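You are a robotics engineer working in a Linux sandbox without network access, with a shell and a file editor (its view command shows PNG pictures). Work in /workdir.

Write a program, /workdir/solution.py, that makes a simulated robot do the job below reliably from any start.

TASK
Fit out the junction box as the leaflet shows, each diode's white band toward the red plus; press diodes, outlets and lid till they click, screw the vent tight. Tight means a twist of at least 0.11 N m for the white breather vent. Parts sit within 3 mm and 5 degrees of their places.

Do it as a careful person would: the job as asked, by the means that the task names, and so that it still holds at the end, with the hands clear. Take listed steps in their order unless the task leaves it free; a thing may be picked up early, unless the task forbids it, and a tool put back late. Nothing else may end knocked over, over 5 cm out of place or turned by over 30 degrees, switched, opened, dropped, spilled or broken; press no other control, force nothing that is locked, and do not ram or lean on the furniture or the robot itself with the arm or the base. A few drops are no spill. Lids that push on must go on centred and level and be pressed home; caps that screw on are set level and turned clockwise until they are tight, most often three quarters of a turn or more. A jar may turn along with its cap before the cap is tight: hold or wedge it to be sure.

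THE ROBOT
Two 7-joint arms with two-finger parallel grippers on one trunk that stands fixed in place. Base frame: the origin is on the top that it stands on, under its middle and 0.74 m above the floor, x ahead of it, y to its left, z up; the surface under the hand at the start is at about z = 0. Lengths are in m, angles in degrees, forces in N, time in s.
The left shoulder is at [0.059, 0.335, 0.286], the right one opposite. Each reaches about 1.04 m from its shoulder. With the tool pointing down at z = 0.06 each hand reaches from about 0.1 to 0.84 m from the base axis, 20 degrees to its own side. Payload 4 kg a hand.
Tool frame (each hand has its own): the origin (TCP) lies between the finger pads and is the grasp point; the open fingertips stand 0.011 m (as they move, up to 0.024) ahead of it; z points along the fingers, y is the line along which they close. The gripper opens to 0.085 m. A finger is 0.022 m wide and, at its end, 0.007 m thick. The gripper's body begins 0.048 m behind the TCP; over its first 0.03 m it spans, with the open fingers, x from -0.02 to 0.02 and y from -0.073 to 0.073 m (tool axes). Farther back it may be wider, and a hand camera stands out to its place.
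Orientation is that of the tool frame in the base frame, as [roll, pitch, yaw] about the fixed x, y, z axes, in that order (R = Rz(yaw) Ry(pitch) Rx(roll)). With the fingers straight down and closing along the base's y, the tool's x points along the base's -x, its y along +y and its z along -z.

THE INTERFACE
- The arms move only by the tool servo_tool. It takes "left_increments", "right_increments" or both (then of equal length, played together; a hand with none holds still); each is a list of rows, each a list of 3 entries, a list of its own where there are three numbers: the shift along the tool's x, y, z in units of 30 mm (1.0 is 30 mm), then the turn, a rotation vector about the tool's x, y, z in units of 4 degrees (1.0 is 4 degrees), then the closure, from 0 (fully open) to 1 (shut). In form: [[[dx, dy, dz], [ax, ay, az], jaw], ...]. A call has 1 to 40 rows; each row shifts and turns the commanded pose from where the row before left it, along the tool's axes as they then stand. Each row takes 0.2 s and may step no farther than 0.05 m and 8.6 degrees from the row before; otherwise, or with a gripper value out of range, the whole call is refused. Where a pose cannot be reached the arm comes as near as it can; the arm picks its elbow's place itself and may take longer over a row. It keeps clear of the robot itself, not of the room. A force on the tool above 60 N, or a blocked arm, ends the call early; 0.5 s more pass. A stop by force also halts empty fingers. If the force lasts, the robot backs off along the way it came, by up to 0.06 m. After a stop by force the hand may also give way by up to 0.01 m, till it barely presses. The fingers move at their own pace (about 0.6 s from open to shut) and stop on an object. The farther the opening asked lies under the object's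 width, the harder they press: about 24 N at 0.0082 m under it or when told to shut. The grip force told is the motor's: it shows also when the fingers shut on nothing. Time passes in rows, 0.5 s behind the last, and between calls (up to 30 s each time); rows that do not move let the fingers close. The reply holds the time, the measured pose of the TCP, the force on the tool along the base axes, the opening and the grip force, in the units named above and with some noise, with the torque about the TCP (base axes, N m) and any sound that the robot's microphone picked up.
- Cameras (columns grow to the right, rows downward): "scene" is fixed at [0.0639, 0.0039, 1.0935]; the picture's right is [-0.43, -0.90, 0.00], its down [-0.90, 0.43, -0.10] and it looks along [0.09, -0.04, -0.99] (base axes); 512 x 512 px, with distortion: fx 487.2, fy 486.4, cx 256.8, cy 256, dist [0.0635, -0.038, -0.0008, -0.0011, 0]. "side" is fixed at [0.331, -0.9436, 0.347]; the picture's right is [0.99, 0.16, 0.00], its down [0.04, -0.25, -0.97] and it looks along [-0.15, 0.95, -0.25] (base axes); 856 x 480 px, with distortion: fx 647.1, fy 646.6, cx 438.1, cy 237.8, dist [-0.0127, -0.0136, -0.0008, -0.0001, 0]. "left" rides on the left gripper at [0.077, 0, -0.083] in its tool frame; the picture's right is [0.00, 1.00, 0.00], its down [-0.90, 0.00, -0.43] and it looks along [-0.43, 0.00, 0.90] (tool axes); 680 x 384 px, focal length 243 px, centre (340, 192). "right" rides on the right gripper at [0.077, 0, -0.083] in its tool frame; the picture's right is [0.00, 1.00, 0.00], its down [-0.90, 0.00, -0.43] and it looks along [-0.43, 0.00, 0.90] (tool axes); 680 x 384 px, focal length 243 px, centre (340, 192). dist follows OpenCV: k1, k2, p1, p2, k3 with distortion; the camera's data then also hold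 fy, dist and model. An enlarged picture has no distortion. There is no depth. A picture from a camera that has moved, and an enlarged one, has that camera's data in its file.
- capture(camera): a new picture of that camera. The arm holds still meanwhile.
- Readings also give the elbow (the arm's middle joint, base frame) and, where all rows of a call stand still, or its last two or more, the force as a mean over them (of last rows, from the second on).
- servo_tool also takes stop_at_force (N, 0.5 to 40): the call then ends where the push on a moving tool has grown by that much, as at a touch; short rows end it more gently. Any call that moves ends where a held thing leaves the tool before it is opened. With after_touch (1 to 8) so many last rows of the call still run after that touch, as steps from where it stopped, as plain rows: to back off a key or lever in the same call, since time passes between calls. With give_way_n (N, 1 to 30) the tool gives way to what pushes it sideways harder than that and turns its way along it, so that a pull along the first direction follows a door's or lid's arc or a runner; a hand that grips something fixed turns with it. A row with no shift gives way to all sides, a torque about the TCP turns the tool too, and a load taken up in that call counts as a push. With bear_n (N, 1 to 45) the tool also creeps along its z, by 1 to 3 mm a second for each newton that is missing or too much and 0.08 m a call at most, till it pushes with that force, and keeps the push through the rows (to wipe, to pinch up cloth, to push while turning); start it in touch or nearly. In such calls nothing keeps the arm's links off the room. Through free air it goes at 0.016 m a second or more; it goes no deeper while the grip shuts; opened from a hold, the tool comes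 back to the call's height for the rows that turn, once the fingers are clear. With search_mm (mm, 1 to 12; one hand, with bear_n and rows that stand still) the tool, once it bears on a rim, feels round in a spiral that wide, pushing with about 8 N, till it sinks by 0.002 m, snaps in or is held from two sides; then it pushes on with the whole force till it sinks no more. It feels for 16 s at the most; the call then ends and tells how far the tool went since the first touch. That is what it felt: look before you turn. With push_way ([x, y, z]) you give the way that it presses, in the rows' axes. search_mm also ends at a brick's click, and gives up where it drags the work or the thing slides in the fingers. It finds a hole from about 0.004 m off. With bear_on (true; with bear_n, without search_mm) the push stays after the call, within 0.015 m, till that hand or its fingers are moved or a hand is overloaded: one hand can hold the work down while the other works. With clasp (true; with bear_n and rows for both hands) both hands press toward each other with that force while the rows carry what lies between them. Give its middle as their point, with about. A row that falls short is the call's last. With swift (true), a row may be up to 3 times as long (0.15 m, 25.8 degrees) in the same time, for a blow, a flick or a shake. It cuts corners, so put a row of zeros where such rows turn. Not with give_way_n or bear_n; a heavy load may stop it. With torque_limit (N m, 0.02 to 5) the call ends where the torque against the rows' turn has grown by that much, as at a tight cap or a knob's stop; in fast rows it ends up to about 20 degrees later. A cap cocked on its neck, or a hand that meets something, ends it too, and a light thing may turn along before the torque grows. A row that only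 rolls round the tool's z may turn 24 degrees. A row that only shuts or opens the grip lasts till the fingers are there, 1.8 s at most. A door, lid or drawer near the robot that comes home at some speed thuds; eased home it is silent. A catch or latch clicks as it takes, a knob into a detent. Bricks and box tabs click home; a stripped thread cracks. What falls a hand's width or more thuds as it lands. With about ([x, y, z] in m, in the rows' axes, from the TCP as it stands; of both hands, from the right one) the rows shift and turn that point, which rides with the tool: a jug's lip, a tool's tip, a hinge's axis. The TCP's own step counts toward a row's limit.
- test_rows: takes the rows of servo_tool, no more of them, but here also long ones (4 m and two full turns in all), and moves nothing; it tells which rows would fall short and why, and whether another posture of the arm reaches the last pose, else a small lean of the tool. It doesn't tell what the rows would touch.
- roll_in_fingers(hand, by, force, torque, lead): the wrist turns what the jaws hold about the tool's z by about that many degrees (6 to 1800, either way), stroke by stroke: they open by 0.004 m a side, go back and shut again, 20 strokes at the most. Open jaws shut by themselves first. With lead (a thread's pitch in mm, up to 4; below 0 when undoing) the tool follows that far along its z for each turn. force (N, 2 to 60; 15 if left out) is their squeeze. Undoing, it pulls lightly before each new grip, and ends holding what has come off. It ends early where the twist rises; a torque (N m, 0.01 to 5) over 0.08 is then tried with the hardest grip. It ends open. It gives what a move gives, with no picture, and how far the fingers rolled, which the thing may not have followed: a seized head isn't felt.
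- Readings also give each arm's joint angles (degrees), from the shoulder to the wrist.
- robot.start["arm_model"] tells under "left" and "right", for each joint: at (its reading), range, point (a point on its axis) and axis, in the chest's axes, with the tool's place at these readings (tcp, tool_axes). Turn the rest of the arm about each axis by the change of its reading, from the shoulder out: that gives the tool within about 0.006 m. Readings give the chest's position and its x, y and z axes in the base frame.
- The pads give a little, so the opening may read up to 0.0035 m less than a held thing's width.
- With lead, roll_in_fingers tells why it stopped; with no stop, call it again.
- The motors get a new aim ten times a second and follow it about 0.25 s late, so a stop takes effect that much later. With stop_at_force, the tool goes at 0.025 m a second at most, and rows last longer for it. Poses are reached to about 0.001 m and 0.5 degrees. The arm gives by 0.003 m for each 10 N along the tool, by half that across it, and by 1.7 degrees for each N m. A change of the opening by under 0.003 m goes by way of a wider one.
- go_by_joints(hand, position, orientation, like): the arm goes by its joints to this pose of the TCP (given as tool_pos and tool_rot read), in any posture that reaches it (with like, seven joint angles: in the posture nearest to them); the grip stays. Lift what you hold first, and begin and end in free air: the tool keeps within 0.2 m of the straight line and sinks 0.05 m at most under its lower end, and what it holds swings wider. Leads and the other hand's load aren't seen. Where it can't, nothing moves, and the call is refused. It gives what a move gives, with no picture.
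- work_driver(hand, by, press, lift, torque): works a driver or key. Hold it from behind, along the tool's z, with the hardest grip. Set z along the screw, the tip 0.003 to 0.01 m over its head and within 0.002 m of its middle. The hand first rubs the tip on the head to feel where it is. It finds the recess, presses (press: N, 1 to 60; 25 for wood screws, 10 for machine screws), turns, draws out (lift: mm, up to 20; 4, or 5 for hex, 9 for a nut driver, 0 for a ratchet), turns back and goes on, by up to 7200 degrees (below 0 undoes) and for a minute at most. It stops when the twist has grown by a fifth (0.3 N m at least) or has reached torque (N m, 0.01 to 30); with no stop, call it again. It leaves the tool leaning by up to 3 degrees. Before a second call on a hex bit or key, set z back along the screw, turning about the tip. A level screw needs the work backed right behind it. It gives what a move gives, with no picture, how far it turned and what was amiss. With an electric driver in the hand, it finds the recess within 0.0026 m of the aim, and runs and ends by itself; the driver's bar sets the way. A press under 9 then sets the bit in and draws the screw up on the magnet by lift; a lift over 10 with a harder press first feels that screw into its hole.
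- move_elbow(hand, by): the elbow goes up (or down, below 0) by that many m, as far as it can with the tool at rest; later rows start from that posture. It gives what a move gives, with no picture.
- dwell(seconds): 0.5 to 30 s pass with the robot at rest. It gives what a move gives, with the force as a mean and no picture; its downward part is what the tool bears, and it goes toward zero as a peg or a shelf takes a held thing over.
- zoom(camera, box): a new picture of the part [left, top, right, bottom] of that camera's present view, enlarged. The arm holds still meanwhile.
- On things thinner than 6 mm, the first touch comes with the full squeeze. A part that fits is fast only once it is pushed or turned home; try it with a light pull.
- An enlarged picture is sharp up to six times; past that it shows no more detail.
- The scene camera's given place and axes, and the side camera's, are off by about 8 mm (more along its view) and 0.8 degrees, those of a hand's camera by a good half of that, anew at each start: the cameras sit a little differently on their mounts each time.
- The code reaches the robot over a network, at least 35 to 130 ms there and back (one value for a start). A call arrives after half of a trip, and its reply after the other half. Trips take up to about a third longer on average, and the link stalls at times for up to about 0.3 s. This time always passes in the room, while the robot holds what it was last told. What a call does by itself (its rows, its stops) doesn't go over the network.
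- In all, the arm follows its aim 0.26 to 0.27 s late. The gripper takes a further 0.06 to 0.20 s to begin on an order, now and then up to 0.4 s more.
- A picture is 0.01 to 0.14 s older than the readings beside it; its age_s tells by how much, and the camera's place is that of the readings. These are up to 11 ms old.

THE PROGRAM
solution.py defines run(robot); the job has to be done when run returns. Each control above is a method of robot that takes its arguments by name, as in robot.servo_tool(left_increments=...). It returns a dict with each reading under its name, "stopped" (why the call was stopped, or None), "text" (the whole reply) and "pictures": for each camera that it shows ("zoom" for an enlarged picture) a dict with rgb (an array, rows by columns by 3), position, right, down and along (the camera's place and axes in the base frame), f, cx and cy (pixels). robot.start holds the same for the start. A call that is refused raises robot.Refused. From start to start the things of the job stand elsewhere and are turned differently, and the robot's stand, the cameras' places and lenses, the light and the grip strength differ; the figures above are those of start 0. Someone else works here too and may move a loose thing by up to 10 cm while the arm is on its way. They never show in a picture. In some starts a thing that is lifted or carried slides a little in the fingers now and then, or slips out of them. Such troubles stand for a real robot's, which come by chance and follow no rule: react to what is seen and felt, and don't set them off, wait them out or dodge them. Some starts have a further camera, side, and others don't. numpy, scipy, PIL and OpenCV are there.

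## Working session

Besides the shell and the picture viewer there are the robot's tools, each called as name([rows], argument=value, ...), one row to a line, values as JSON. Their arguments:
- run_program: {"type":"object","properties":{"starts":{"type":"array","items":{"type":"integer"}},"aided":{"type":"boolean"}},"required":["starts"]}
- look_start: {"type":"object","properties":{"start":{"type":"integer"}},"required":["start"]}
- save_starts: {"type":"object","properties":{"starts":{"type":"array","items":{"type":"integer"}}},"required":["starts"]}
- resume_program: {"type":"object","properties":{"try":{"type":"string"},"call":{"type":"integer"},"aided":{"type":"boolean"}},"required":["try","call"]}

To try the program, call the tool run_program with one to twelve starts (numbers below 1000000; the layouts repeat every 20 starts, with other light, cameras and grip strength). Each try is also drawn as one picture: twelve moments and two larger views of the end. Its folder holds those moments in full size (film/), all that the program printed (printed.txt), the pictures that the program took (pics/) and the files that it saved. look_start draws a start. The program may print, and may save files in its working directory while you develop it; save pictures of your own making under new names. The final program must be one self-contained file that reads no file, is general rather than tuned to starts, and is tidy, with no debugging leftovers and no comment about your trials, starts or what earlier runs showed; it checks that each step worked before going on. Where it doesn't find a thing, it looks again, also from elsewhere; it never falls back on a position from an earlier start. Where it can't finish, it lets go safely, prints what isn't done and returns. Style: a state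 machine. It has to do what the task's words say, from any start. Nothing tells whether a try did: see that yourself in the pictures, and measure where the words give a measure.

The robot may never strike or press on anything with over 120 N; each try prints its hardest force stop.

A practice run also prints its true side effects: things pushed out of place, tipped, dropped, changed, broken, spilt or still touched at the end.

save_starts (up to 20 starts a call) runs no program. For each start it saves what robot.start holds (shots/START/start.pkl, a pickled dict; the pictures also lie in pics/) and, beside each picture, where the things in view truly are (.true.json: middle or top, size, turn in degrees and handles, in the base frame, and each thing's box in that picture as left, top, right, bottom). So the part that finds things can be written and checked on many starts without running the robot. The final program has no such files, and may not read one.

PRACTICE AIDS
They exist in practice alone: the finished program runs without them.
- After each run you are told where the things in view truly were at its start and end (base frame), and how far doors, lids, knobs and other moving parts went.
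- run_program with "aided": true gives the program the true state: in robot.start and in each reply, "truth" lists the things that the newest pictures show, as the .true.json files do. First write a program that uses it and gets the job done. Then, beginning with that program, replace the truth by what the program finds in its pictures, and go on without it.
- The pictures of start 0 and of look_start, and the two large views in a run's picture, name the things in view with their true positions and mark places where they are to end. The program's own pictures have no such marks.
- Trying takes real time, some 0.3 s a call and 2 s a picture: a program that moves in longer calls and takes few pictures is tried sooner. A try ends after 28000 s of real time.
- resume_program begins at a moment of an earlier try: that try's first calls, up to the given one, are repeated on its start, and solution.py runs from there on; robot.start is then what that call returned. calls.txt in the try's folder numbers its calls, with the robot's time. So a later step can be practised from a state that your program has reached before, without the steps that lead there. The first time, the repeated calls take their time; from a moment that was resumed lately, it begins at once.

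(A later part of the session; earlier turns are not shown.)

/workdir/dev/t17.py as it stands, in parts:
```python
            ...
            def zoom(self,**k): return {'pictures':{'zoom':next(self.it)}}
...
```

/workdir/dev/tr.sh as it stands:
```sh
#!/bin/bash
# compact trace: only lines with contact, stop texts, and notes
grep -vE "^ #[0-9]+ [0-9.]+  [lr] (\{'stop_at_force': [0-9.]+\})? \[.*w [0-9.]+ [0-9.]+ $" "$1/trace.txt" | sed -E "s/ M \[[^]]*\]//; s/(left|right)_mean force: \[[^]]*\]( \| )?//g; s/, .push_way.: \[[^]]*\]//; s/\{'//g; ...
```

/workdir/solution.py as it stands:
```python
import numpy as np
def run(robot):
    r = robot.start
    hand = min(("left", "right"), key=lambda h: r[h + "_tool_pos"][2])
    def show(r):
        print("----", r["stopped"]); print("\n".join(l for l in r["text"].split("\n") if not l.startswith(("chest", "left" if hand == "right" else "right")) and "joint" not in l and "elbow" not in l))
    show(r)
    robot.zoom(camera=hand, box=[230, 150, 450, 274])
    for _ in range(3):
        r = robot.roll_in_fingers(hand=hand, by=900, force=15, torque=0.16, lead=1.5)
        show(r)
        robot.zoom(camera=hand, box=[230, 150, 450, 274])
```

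resume_program(try="026_start86", call=449)

```text
start 86: the program ran to its end; ended at 827 s after 7 calls; force stops 0; side effects: none; picture: runs/027_start86/film.png
truly, at the start (base frame, m): brass terminal block middle [0.19, 0.206, 0.005], turned 33.0 degrees; brass terminal block middle [0.269, -0.043, 0.005], turned 66.0 degrees; brass terminal block middle [0.303, 0.23, 0.005], turned 88.0 degrees; brass terminal block middle [0.311, 0.341, 0.005], turned 30.0 degrees; bypass diode middle [0.234, 0.304, 0.01], turned 15.0 degrees; bypass diode middle [0.477, 0.068, 0.01], turned -67.0 degrees; bypass diode middle [0.174, 0.125, 0.01], turned -152.0 degrees; red cable outlet middle [0.502, -0.048, 0.01], turned 176.0 degrees; blue cable outlet middle [0.206, -0.244, 0.01], turned -28.0 degrees; finned lid middle [0.345, -0.242, 0.011], turned 37.0 degrees; white breather vent middle [0.306, -0.128, 0.01], turned -136.0 degrees; junction box housing middle [0.378, 0.02, 0.021], turned -90.0 degrees; junction box leaflet middle [0.637, 0.02, 0.133], turned -90.0 degrees; roller leaflet middle [0.636, 0.58, 0.133], turned -90.0 degrees; scrap tray middle [0.428, 0.43, 0.015], turned -90.0 degrees; worn wheel middle [0.288, 0.44, 0.013], turned -90.0 degrees
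truly, at the end (base frame, m): brass terminal block middle [0.384, -0.018, 0.015], turned -90.0 degrees; brass terminal block middle [0.384, 0.034, 0.015], turned 90.0 degrees; brass terminal block middle [0.384, 0.008, 0.015], turned 90.0 degrees; brass terminal block middle [0.383, 0.06, 0.015], turned -90.0 degrees; bypass diode middle [0.384, 0.047, 0.023], turned -90.0 degrees; bypass diode middle [0.384, -0.005, 0.023], turned -90.0 degrees; bypass diode middle [0.384, 0.021, 0.023], turned -90.0 degrees; red cable outlet middle [0.328, 0.059, 0.026], turned -90.0 degrees; blue cable outlet middle [0.329, -0.019, 0.026], turned -90.0 degrees; finned lid middle [0.378, 0.02, 0.042], turned -89.0 degrees; white breather vent middle [0.378, 0.02, 0.056], turned -94.0 degrees; junction box housing middle [0.378, 0.02, 0.021], turned -90.0 degrees; diode board middle [0.408, 0.21, 0.006], turned -90.0 degrees; junction box leaflet middle [0.637, 0.02, 0.133], turned -90.0 degrees; untidy teal t-shirt middle [0.316, -0.69, 0.008], its own corners (two of the hem, then the upper outer ends) [[0.125, -0.597, 0.002], [0.233, -0.51, 0.002], [0.131, -0.699, 0.008], [0.118, -0.623, 0.001]], the middle of its top edge [0.453, -0.503, 0.011], 33% lying open; scrap tray middle [0.428, 0.43, 0.015], turned -90.0 degrees
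---- None
time: 728.1
left_tool_pos: [0.3797, 0.0206, 0.0843]
left_tool_rot: [178.8, 0.8, -49.6]
left_ft_force: [-2.0, 2.7, 13.1]
left_mean force: [-2.03, 2.24, 11.65]
left_moment: [0.07, 0.07, -0.01]
left_gripper_width: 0.0209
left_gripper_force: 20.8
---- None
time: 790.5
left_tool_pos: [0.379, 0.0207, 0.0799]
left_tool_rot: [-178.7, -0.9, 130.3]
left_ft_force: [-0.8, -0.4, 0.4]
left_mean force: [0.16, -0.22, 0.11]
left_moment: [0.03, 0.03, 0.02]
left_gripper_width: 0.0321
left_gripper_force: 0.2
heard: pop
fingers rolled: 900.0
strokes: 6
---- the twist at the wrist rose to the torque asked for
time: 816.2
left_tool_pos: [0.3781, 0.0201, 0.0802]
left_tool_rot: [179.9, -1.6, -169.0]
left_ft_force: [0.1, 0.2, 0.4]
left_mean force: [0.1, -0.11, 0.0]
left_moment: [0.0, 0.0, 0.0]
left_gripper_width: 0.0321
left_gripper_force: 0.1
fingers rolled: 172.0
strokes: 3
stopped: the twist at the wrist rose to the torque asked for
---- the twist at the wrist rose to the torque asked for
time: 827.1
left_tool_pos: [0.3782, 0.0204, 0.0802]
left_tool_rot: [179.9, -1.6, -175.8]
left_ft_force: [0.9, 0.2, 0.6]
left_mean force: [0.17, -0.16, 0.2]
left_moment: [0.01, 0.03, -0.01]
left_gripper_width: 0.0325
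left_gripper_force: 0.1
fingers rolled: 2.0
strokes: 2
stopped: the twist at the wrist rose to the torque asked for
```

```bash
cd /workdir/dev; cp safe_026.py ../solution.py; grep -hoE "heard: [a-z ,]+" ../runs/0*/trace.txt | sort | uniq -c; grep -l "pop" ../runs/0*/trace.txt; for d in ../runs/02[45]_start*; do echo $(basename $d); ./tr.sh $d 250 | awk '/== INSERT vent/{p=1} /== CHECK vent/{p=0} p' | grep -vE "^==" | sed -E 's/the (left|right) tool went since the first touch//; s/it sank and bears again.*/sank/; s/roll_in_fingers//; s/force: 15 torque: 0.16 lead: 1.5//; s/the twist at the wrist//g' | cut -c1-170; done | head -150
```

```text
     51 heard: snap
    205 heard: snap 
024_start40
 #388 612.5  r saf: 4} [378.2 -80.8 84.0] F [0.5 -0.2 0.3] w 21.2 41.8 stopped in row 6 : TOUCH
 #389 614.4  r bear_n: 6} [378.2 -80.8 84.0] F [-1.2 -0.7 6.4] w 21.2 42.1 
   off [0.15 -0.26 4.92 -0.17 -0.24 0.14]
 #390 677.4  r by: 900 } [378.0 -80.2 81.7] F [0.4 0.1 0.1] w 31.7 0.0 fingers rolled: 900.0 | strokes: 6
 #391 703.1  r by: 900 } [378.6 -79.6 81.5] F [0.1 0.0 0.9] w 31.7 0.0 fingers rolled: 165.0 | strokes: 3 | stopped:  rose to the torque asked for
 #392 704.4  r  [378.6 -79.6 81.5] F [0.0 -0.1 0.0] w 39.6 0.0 
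024_start41
 #518 900.0  r saf: 4} [328.1 -29.4 84.4] F [0.0 -0.1 0.4] w 21.9 41.3 stopped in row 6 : TOUCH
 #519 901.9  r bear_n: 6} [328.2 -29.3 84.4] F [-1.3 -2.0 4.5] w 21.9 40.6 
   off [0.38 0.21 5.4 0.3 -0.13 0.11]
 #520 963.6  r by: 900 } [327.2 -29.9 85.3] F [-0.4 0.0 0.4] w 31.8 0.0 fingers rolled: 900.0 | strokes: 6
 #521 989.0  r by: 900 } [328.0 -29.2 84.6] F [0.1 -0.8 0.0] w 31.6 0.0 fingers rolled: 171.0 | strokes: 3 | stopped:  rose to the torque asked for
 #522 990.4  r  [328.0 -29.2 84.6] F [0.3 0.6 0.0] w 39.6 0.0 
024_start42
 #380 602.2  r saf: 4} [378.7 -80.3 84.7] F [-0.4 0.1 -0.1] w 21.4 37.2 stopped in row 5 : TOUCH
 #381 604.1  r bear_n: 6} [378.3 -80.2 84.2] F [-1.9 -0.7 7.5] w 21.4 37.3 
   off [0.26 0.53 5.1 0.19 -0.17 0.04]
 #382 666.6  r by: 900 } [378.9 -79.1 82.2] F [-0.3 -1.1 0.0] w 31.8 0.2 fingers rolled: 900.0 | strokes: 6
 #383 692.2  r by: 900 } [378.5 -80.1 82.1] F [0.0 -0.1 0.2] w 31.8 0.0 fingers rolled: 165.0 | strokes: 3 | stopped:  rose to the torque asked for
 #384 693.5  r  [378.5 -80.1 82.1] F [-0.7 0.7 -0.3] w 39.5 0.1 
024_start43
 #448 687.2  r saf: 4} [378.2 -79.4 83.6] F [0.2 -0.5 1.1] w 20.6 37.0 stopped in row 5 : TOUCH
 #449 688.9  r bear_n: 6} [378.2 -79.1 83.6] F [-0.5 -3.7 7.5] w 20.6 36.9 
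   off [-0.64 -0.15 5.15 0.04 -0.1 -0.2]
 #450 751.8  r by: 900 } [377.5 -78.7 81.8] F [0.0 0.3 0.6] w 31.9 0.1 fingers rolled: 900.0 | strokes: 6
 #451 776.8  r by: 900 } [378.5 -79.3 81.5] F [-0.1 -0.3 0.7] w 31.9 0.0 fingers rolled: 166.0 | strokes: 3 | stopped:  rose to the torque asked for
 #452 778.0  r  [378.5 -79.3 81.5] F [-0.1 -0.3 -1.4] w 39.5 0.0 
024_start44
 #431 666.5  r saf: 4} [378.1 -79.5 84.7] F [0.0 0.3 -0.2] w 21.5 22.0 stopped in row 7 : TOUCH
 #432 668.3  r bear_n: 6} [378.2 -79.5 84.7] F [-1.7 -0.5 7.1] w 21.5 21.6 
   off [0.43 -0.1 4.88 0.0 -0.31 0.13]
 #433 729.8  r by: 900 } [377.0 -79.5 82.0] F [0.4 -0.8 0.1] w 32.2 0.1 fingers rolled: 900.0 | strokes: 6
 #434 755.6  r by: 900 } [378.6 -79.8 81.5] F [1.2 -0.2 -0.1] w 32.2 0.1 fingers rolled: 156.0 | strokes: 3 | stopped:  rose to the torque asked for
 #435 756.8  r  [378.6 -79.8 81.5] F [0.0 -0.1 -0.5] w 40.4 0.0 
024_start45
 #418 625.5  r saf: 4} [378.4 -79.8 84.5] F [0.4 0.3 0.5] w 21.8 25.0 stopped in row 6 : TOUCH
 #419 627.3  r bear_n: 6} [378.5 -79.7 84.4] F [-1.6 -1.0 5.0] w 21.8 24.4 
   off [-0.48 0.17 5.45 -0.18 0.15 -0.03]
 #420 688.8  r by: 900 } [378.0 -80.0 82.0] F [0.1 -0.3 -0.8] w 32.5 0.1 fingers rolled: 900.0 | strokes: 6
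 #421 714.4  r by: 900 } [378.3 -80.5 81.6] F [0.1 -0.8 0.0] w 32.0 0.1 fingers rolled: 155.0 | strokes: 3 | stopped:  rose to the torque asked for
 #422 715.6  r  [378.3 -80.5 81.6] F [0.1 1.0 -0.4] w 40.1 0.0 
024_start46
 #421 632.8  l saf: 4} [378.4 19.9 83.6] F [0.5 0.2 0.0] w 21.2 42.9 stopped in row 6 : TOUCH
 #422 634.6  l bear_n: 6} [378.5 19.8 83.6] F [-1.5 3.0 5.6] w 21.2 42.3 
   off [-0.59 -0.19 5.21 -0.34 0.31 0.49]
 #423 697.3  l by: 900 } [378.8 20.2 83.9] F [0.5 -0.3 0.1] w 31.7 0.0 fingers rolled: 900.0 | strokes: 6
 #424 722.2  l by: 900 } [378.6 20.0 83.7] F [-0.3 0.9 0.4] w 31.7 0.0 fingers rolled: 171.0 | strokes: 3 | stopped:  rose to the torque asked for
 #425 723.4  l  [378.5 20.0 83.7] F [0.1 0.5 -1.1] w 39.4 0.1 
024_start47
 #383 565.4  r saf: 4} [379.5 -78.5 83.7] F [0.5 0.0 0.2] w 21.5 33.9 stopped in row 6 : TOUCH
 #384 567.2  r bear_n: 6} [379.6 -78.5 83.7] F [-1.0 -0.1 6.8] w 21.5 34.2 
   off [0.07 0.09 5.24 -0.05 -0.07 -0.35]
 #385 629.4  r by: 900 } [378.4 -78.5 81.8] F [0.9 -0.4 -0.3] w 31.9 0.0 fingers rolled: 900.0 | strokes: 6
 #386 655.0  r by: 900 } [378.5 -79.0 81.3] F [-0.5 0.2 0.0] w 31.9 0.1 fingers rolled: 156.0 | strokes: 3 | stopped:  rose to the torque asked for
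 #387 656.2  r  [378.3 -78.9 81.3] F [0.4 0.2 0.6] w 39.8 0.1 
024_start50
 #402 594.4  r saf: 4} [379.3 -78.6 83.6] F [0.0 0.0 0.0] w 21.5 28.0 stopped in row 7 : TOUCH
 #403 596.1  r bear_n: 6} [379.3 -78.6 83.5] F [-2.4 -0.8 6.2] w 21.5 27.7 
   off [-0.13 0.38 4.92 0.12 -0.02 -0.1]
 #404 658.6  r by: 900 } [378.2 -79.6 82.4] F [0.4 -0.2 0.0] w 32.2 0.0 fingers rolled: 900.0 | strokes: 6
 #405 684.2  r by: 900 } [378.3 -78.7 82.1] F [0.9 0.2 0.0] w 32.2 0.0 fingers rolled: 166.0 | strokes: 3 | stopped:  rose to the torque asked for
 #406 685.4  r  [378.3 -78.7 82.1] F [-0.3 -0.1 0.2] w 40.1 0.0 
024_start52
 #632 1000.1  r saf: 4} [378.2 -78.8 84.1] F [-0.1 0.0 -0.1] w 21.5 26.8 stopped in row 6 : TOUCH
 #633 1001.9  r bear_n: 6} [378.3 -78.9 84.1] F [-2.3 1.1 4.2] w 21.5 27.1 
   off [-0.66 0.35 5.06 0.18 0.25 0.06]
 #634 1063.0  r by: 900 } [377.2 -79.5 81.5] F [0.0 0.4 -0.2] w 32.3 0.1 fingers rolled: 900.0 | strokes: 6
 #635 1088.7  r by: 900 } [378.3 -79.2 81.1] F [0.0 1.3 -0.3] w 32.3 0.1 fingers rolled: 165.0 | strokes: 3 | stopped:  rose to the torque asked for
 #636 1090.0  r  [378.3 -79.2 81.1] F [0.0 -0.1 -0.9] w 40.1 0.2 
025_start54
 #405 610.2  r saf: 4} [379.9 -179.1 84.1] F [-0.4 0.8 0.6] w 20.6 39.9 stopped in row 5 : TOUCH
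 #406 612.0  r bear_n: 6} [379.9 -179.2 84.1] F [-1.6 1.9 7.4] w 20.6 39.8 
   off [-0.27 -0.36 5.45 -0.02 -0.03 -0.01]
 #407 675.0  r by: 900 } [377.7 -179.6 81.9] F [0.3 0.5 0.1] w 31.5 0.0 fingers rolled: 900.0 | strokes: 6
 #408 700.7  r by: 900 } [378.7 -179.6 81.0] F [0.3 0.3 -0.6] w 31.5 0.0 fingers rolled: 165.0 | strokes: 3 | stopped:  rose to the torque asked for
 #409 702.1  r  [378.7 -179.6 81.0] F [0.6 0.2 -0.3] w 39.5 0.0 
025_start55
 #393 585.8  r saf: 4} [378.1 -80.1 84.9] F [-0.3 -0.1 0.1] w 21.1 36.5 stopped in row 6 : TOUCH
 #394 587.6  r bear_n: 6} [378.2 -80.0 84.9] F [-1.1 -1.2 6.8] w 21.1 36.9 
   off [0.18 -0.04 5.25 0.27 -0.07 -0.04]
 #395 649.9  r by: 900 } [377.4 -79.6 83.7] F [0.6 -0.2 -0.1] w 31.9 0.0 fingers rolled: 900.0 | strokes: 6
 #396 675.6  r by: 900 } [378.2 -79.5 83.4] F [-0.1 -0.4 0.0] w 31.9 0.1 fingers rolled: 165.0 | strokes: 3 | stopped:  rose to the torque asked for
 #397 676.8  r  [378.2 -79.5 83.4] F [-0.4 0.8 0.1] w 39.9 0.0 
025_start61
 #446 743.5  r saf: 4} [328.3 -29.6 84.2] F [0.5 -0.4 0.0] w 20.9 43.5 stopped in row 6 : TOUCH
 #447 745.3  r bear_n: 6} [328.2 -29.6 84.2] F [0.1 -0.4 4.7] w 20.9 43.7 
   off [-0.61 0.68 5.44 0.28 0.1 -0.09]
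 #448 807.4  r by: 900 } [327.5 -30.0 82.3] F [-0.7 0.7 -0.1] w 32.0 0.1 fingers rolled: 900.0 | strokes: 6
 #449 832.9  r by: 900 } [328.0 -30.2 82.1] F [0.2 -0.5 0.3] w 32.0 0.2 fingers rolled: 171.0 | strokes: 3 | stopped:  rose to the torque asked for
 #450 834.2  r  [328.0 -30.2 82.1] F [0.1 0.0 0.3] w 39.7 0.0 
025_start62
 #436 656.7  r saf: 4} [377.5 -79.9 82.9] F [0.5 -0.4 0.2] w 21.1 21.6 stopped in row 5 : TOUCH
 #437 658.4  r bear_n: 6} [377.5 -79.8 82.9] F [-2.0 -1.9 6.9] w 21.1 21.8 
   off [-1.56 -0.53 4.69 0.34 0.46 -0.01]
 #438 720.2  r by: 900 } [376.4 -80.1 80.0] F [0.3 0.8 0.3] w 31.8 0.1 fingers rolled: 900.0 | strokes: 6
 #439 745.8  r by: 900 } [378.3 -80.5 79.5] F [0.3 0.3 -0.3] w 31.8 0.0 fingers rolled: 166.0 | strokes: 3 | stopped:  rose to the torque asked for
 #440 746.9  r  [378.3 -80.5 79.5] F [0.3 0.1 0.2] w 40.0 0.0 
025_start66
 #405 639.0  l saf: 4} [379.2 19.8 84.5] F [0.3 0.1 0.1] w 21.2 36.0 stopped in row 6 : TOUCH
 #406 640.9  l bear_n: 6} [379.3 19.8 84.5] F [-2.0 0.5 5.7] w 21.2 35.4 
   off [0.46 0.15 4.85 -0.25 -0.12 0.19]
 #407 701.8  l by: 900 } [378.8 21.1 81.8] F [0.0 0.4 -0.5] w 31.7 0.0 fingers rolled: 900.0 | strokes: 6
 #408 727.0  l by: 900 } [378.1 19.8 81.2] F [0.2 -0.1 0.7] w 31.7 0.1 fingers rolled: 171.0 | strokes: 3 | stopped:  rose to the torque asked for
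 #409 728.3  l  [378.1 19.9 81.2] F [0.1 -0.2 -0.1] w 39.4 0.1 
025_start69
 #478 745.0  r saf: 4} [328.8 -29.6 82.9] F [0.4 2.7 -0.4] w 21.6 35.5 stopped in row 5 : TOUCH
 #479 746.9  r bear_n: 6} [328.8 -29.7 82.8] F [-0.2 1.3 4.1] w 21.6 36.3 
   off [-0.24 -0.56 5.11 0.06 -0.11 -0.09]
 #480 808.5  r by: 900 } [327.8 -30.5 81.9] F [1.2 -0.4 -0.2] w 32.0 0.0 fingers rolled: 900.0 | strokes: 6
 #481 834.4  r by: 900 } [328.5 -30.1 81.0] F [-0.6 -0.5 -0.8] w 32.0 0.0 fingers rolled: 156.0 | strokes: 3 | stopped:  rose to the torque asked for
 #482 835.6  r  [328.5 -30.1 81.0] F [0.2 -0.5 0.7] w 40.2 0.1 
025_start71
 #488 765.1  r saf: 4} [378.0 19.9 84.0] F [-0.4 0.5 -0.1] w 21.2 19.5 stopped in row 7 : TOUCH
 #489 766.9  r bear_n: 6} [378.2 19.9 83.9] F [0.1 -1.6 5.8] w 21.2 19.5 
   off [0.35 -0.36 4.92 -0.07 -0.08 0.1]
 #490 829.4  r by: 900 } [378.6 20.3 81.7] F [0.3 -0.8 -1.0] w 32.0 0.1 fingers rolled: 900.0 | strokes: 6
 #491 855.0  r by: 900 } [378.5 20.2 81.1] F [-0.2 0.3 -0.5] w 32.0 0.2 fingers rolled: 164.0 | strokes: 3 | stopped:  rose to the torque asked for
 #492 856.2  r  [378.5 20.2 81.0] F [-0.3 0.0 0.0] w 40.1 0.1 
025_start74
 #478 750.8  r saf: 4} [378.3 -180.6 84.2] F [-0.5 0.3 -0.3] w 21.0 42.5 stopped in row 5 : TOUCH
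 #479 752.6  r bear_n: 6} [378.0 -180.6 83.9] F [-3.8 1.5 5.7] w 21.0 42.6 
   off [-0.16 -0.62 5.14 0.01 -0.1 0.15]
 #480 814.0  r by: 900 } [378.7 -179.2 81.6] F [-0.1 0.3 -0.6] w 31.9 0.2 fingers rolled: 900.0 | strokes: 6
 #481 839.3  r by: 900 } [377.3 -179.3 81.4] F [0.4 -0.2 0.4] w 31.9 0.0 fingers rolled: 166.0 | strokes: 3 | stopped:  rose to the torque asked for
 #482 840.6  r  [377.3 -179.3 81.4] F [0.2 0.0 -0.7] w 39.5 0.0 
025_start77
 #425 647.7  l saf: 4} [278.2 -82.1 87.2] F [-0.4 0.4 0.6] w 21.4 41.9 stopped in row 4 : TOUCH
 #426 649.4  l bear_n: 6} [278.2 -82.3 87.1] F [-0.5 1.3 7.0] w 21.4 41.8 
   off [1.4 -0.07 7.2 0.11 0.01 -0.02]
 #427 658.0  l bear_n: 10 search_mm: 3} [279.2 -78.8 84.8] F [-0.3 -0.3 0.6] w 21.4 41.5 : [0.0008 0.0036 -0.0025] | stopped in row 5 : sank
 #428 660.2  l bear_n: 8} [279.2 -79.0 84.8] F [-2.1 2.2 9.0] w 21.4 41.4 
   off [-1.45 0.96 4.89 0.16 -0.75 -0.42]
 #429 721.6  l by: 900 } [279.3 -78.0 84.0] F [0.4 0.1 0.5] w 31.5 0.3 fingers rolled: 900.0 | strokes: 6
 #430 746.5  l by: 900 } [278.4 -79.6 83.4] F [-0.1 -0.2 -0.1] w 31.5 0.1 fingers rolled: 171.0 | strokes: 3 | stopped:  rose to the torque asked for
 #431 747.7  l  [278.4 -79.6 83.4] F [0.6 -0.5 0.1] w 39.5 0.0 
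025_start78
 #708 1142.4  r saf: 4} [377.4 -180.6 84.5] F [0.3 -0.3 0.5] w 21.5 30.3 stopped in row 5 : TOUCH
 #709 1144.1  r bear_n: 6} [377.4 -180.5 84.5] F [-0.5 0.1 4.2] w 21.5 30.0 
   off [-0.8 0.3 4.86 0.06 -0.15 0.21]
 #710 1205.6  r by: 900 } [378.1 -179.8 80.9] F [0.5 0.3 0.8] w 32.0 0.0 fingers rolled: 900.0 | strokes: 6
 #711 1231.3  r by: 900 } [377.6 -179.8 80.6] F [0.3 -0.1 -0.4] w 32.0 0.1 fingers rolled: 166.0 | strokes: 3 | stopped:  rose to the torque asked for
 #712 1232.5  r  [377.6 -179.8 80.5] F [0.1 -0.4 -0.2] w 40.1 0.0 
```

```bash
cd /workdir; cat > solution.py <<'P'
import numpy as np
def run(robot):
    r = robot.start
    hand = min(("left", "right"), key=lambda h: r[h + "_tool_pos"][2])
    def show(r):
        print("----", " | ".join(l for l in r["text"].split("\n") if not l.startswith(("chest", "left" if hand == "right" else "right")) and "joint" not in l and "elbow" not in l).replace(hand + "_", ""))
    show(r)
    for _ in range(2):
        r = robot.roll_in_fingers(hand=hand, by=900, force=15, torque=0.16, lead=1.5)
        show(r)
    robot.zoom(camera=hand, box=[150, 100, 530, 314])
    def go(rows, **k):
        r = robot.servo_tool(**{hand + "_increments": rows}, **k); show(r)
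    go([[[0,0,0],[0,0,0],1]]*3)
    for _ in range(3):
        go([[[0,0,-1/30],[0,0,0],1]]+[[[0,0,0],[0,0,0],1]]*3)
    robot.zoom(camera=hand, box=[150, 100, 530, 314])
P
```

```text
(no output)
```

resume_program(try="026_start86", call=449)

```text
start 86: the program ran to its end; ended at 818 s after 8 calls; force stops 0; side effects: jb vent is still touched; picture: runs/028_start86/film.png
truly, at the start (base frame, m): brass terminal block middle [0.19, 0.206, 0.005], turned 33.0 degrees; brass terminal block middle [0.269, -0.043, 0.005], turned 66.0 degrees; brass terminal block middle [0.303, 0.23, 0.005], turned 88.0 degrees; brass terminal block middle [0.311, 0.341, 0.005], turned 30.0 degrees; bypass diode middle [0.234, 0.304, 0.01], turned 15.0 degrees; bypass diode middle [0.477, 0.068, 0.01], turned -67.0 degrees; bypass diode middle [0.174, 0.125, 0.01], turned -152.0 degrees; red cable outlet middle [0.502, -0.048, 0.01], turned 176.0 degrees; blue cable outlet middle [0.206, -0.244, 0.01], turned -28.0 degrees; finned lid middle [0.345, -0.242, 0.011], turned 37.0 degrees; white breather vent middle [0.306, -0.128, 0.01], turned -136.0 degrees; junction box housing middle [0.378, 0.02, 0.021], turned -90.0 degrees; junction box leaflet middle [0.637, 0.02, 0.133], turned -90.0 degrees; roller leaflet middle [0.636, 0.58, 0.133], turned -90.0 degrees; scrap tray middle [0.428, 0.43, 0.015], turned -90.0 degrees; worn wheel middle [0.288, 0.44, 0.013], turned -90.0 degrees
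truly, at the end (base frame, m): red cable outlet middle [0.328, 0.059, 0.026], turned -89.0 degrees; blue cable outlet middle [0.329, -0.019, 0.026], turned -89.0 degrees; finned lid middle [0.378, 0.021, 0.044], turned -89.0 degrees; white breather vent middle [0.378, 0.021, 0.058], turned -90.0 degrees; junction box housing middle [0.378, 0.02, 0.021], turned -89.0 degrees; diode board middle [0.408, 0.21, 0.006], turned -90.0 degrees; junction box leaflet middle [0.637, 0.02, 0.133], turned -90.0 degrees; untidy teal t-shirt middle [0.316, -0.69, 0.008], its own corners (two of the hem, then the upper outer ends) [[0.125, -0.597, 0.002], [0.233, -0.51, 0.002], [0.131, -0.699, 0.008], [0.118, -0.623, 0.001]], the middle of its top edge [0.453, -0.503, 0.011], 33% lying open; scrap tray middle [0.428, 0.43, 0.015], turned -90.0 degrees; worn wheel middle [0.288, 0.44, 0.013], turned -90.0 degrees
---- time: 728.1 | tool_pos: [0.3797, 0.0206, 0.0843] | tool_rot: [178.8, 0.8, -49.6] | ft_force: [-2.0, 2.7, 13.1] | mean force: [-2.03, 2.24, 11.65] | moment: [0.07, 0.07, -0.01] | gripper_width: 0.0209 | gripper_force: 20.8
---- time: 788.9 | tool_pos: [0.3791, 0.0208, 0.08] | tool_rot: [-179.7, -0.6, 130.5] | ft_force: [-0.4, -0.7, 0.6] | mean force: [0.14, -0.03, -0.47] | moment: [-0.03, -0.02, 0.02] | gripper_width: 0.0323 | gripper_force: 0.1 | fingers rolled: 900.0 | strokes: 6
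---- time: 812.2 | tool_pos: [0.3787, 0.0206, 0.0788] | tool_rot: [179.3, -0.6, -164.4] | ft_force: [-0.5, -0.4, 0.9] | moment: [-0.02, 0.02, -0.01] | gripper_width: 0.0209 | gripper_force: 21.4 | heard: pop | fingers rolled: 171.0 | strokes: 3 | stopped: it has come off its thread and is still held
---- time: 813.5 | tool_pos: [0.3787, 0.0206, 0.0788] | tool_rot: [179.3, -0.6, -164.4] | ft_force: [0.3, 0.0, -0.7] | mean force: [-0.31, -0.21, 0.21] | moment: [-0.03, 0.0, 0.0] | gripper_width: 0.0209 | gripper_force: 20.9
---- time: 814.9 | tool_pos: [0.3791, 0.0205, 0.0796] | tool_rot: [179.3, -0.6, -164.4] | ft_force: [0.5, -0.8, 0.6] | mean force: [0.03, 0.03, -0.09] | moment: [0.0, -0.03, -0.01] | gripper_width: 0.0209 | gripper_force: 20.4
---- time: 816.3 | tool_pos: [0.379, 0.0205, 0.0803] | tool_rot: [179.3, -0.6, -164.4] | ft_force: [0.0, 1.1, 0.4] | mean force: [0.3, -0.04, 0.06] | moment: [-0.01, -0.01, 0.04] | gripper_width: 0.0209 | gripper_force: 21.1
---- time: 817.8 | tool_pos: [0.3791, 0.0206, 0.0808] | tool_rot: [179.3, -0.6, -164.4] | ft_force: [0.8, 0.5, -0.5] | mean force: [-0.24, 0.3, -0.62] | moment: [-0.01, 0.0, -0.02] | gripper_width: 0.0209 | gripper_force: 20.8
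```

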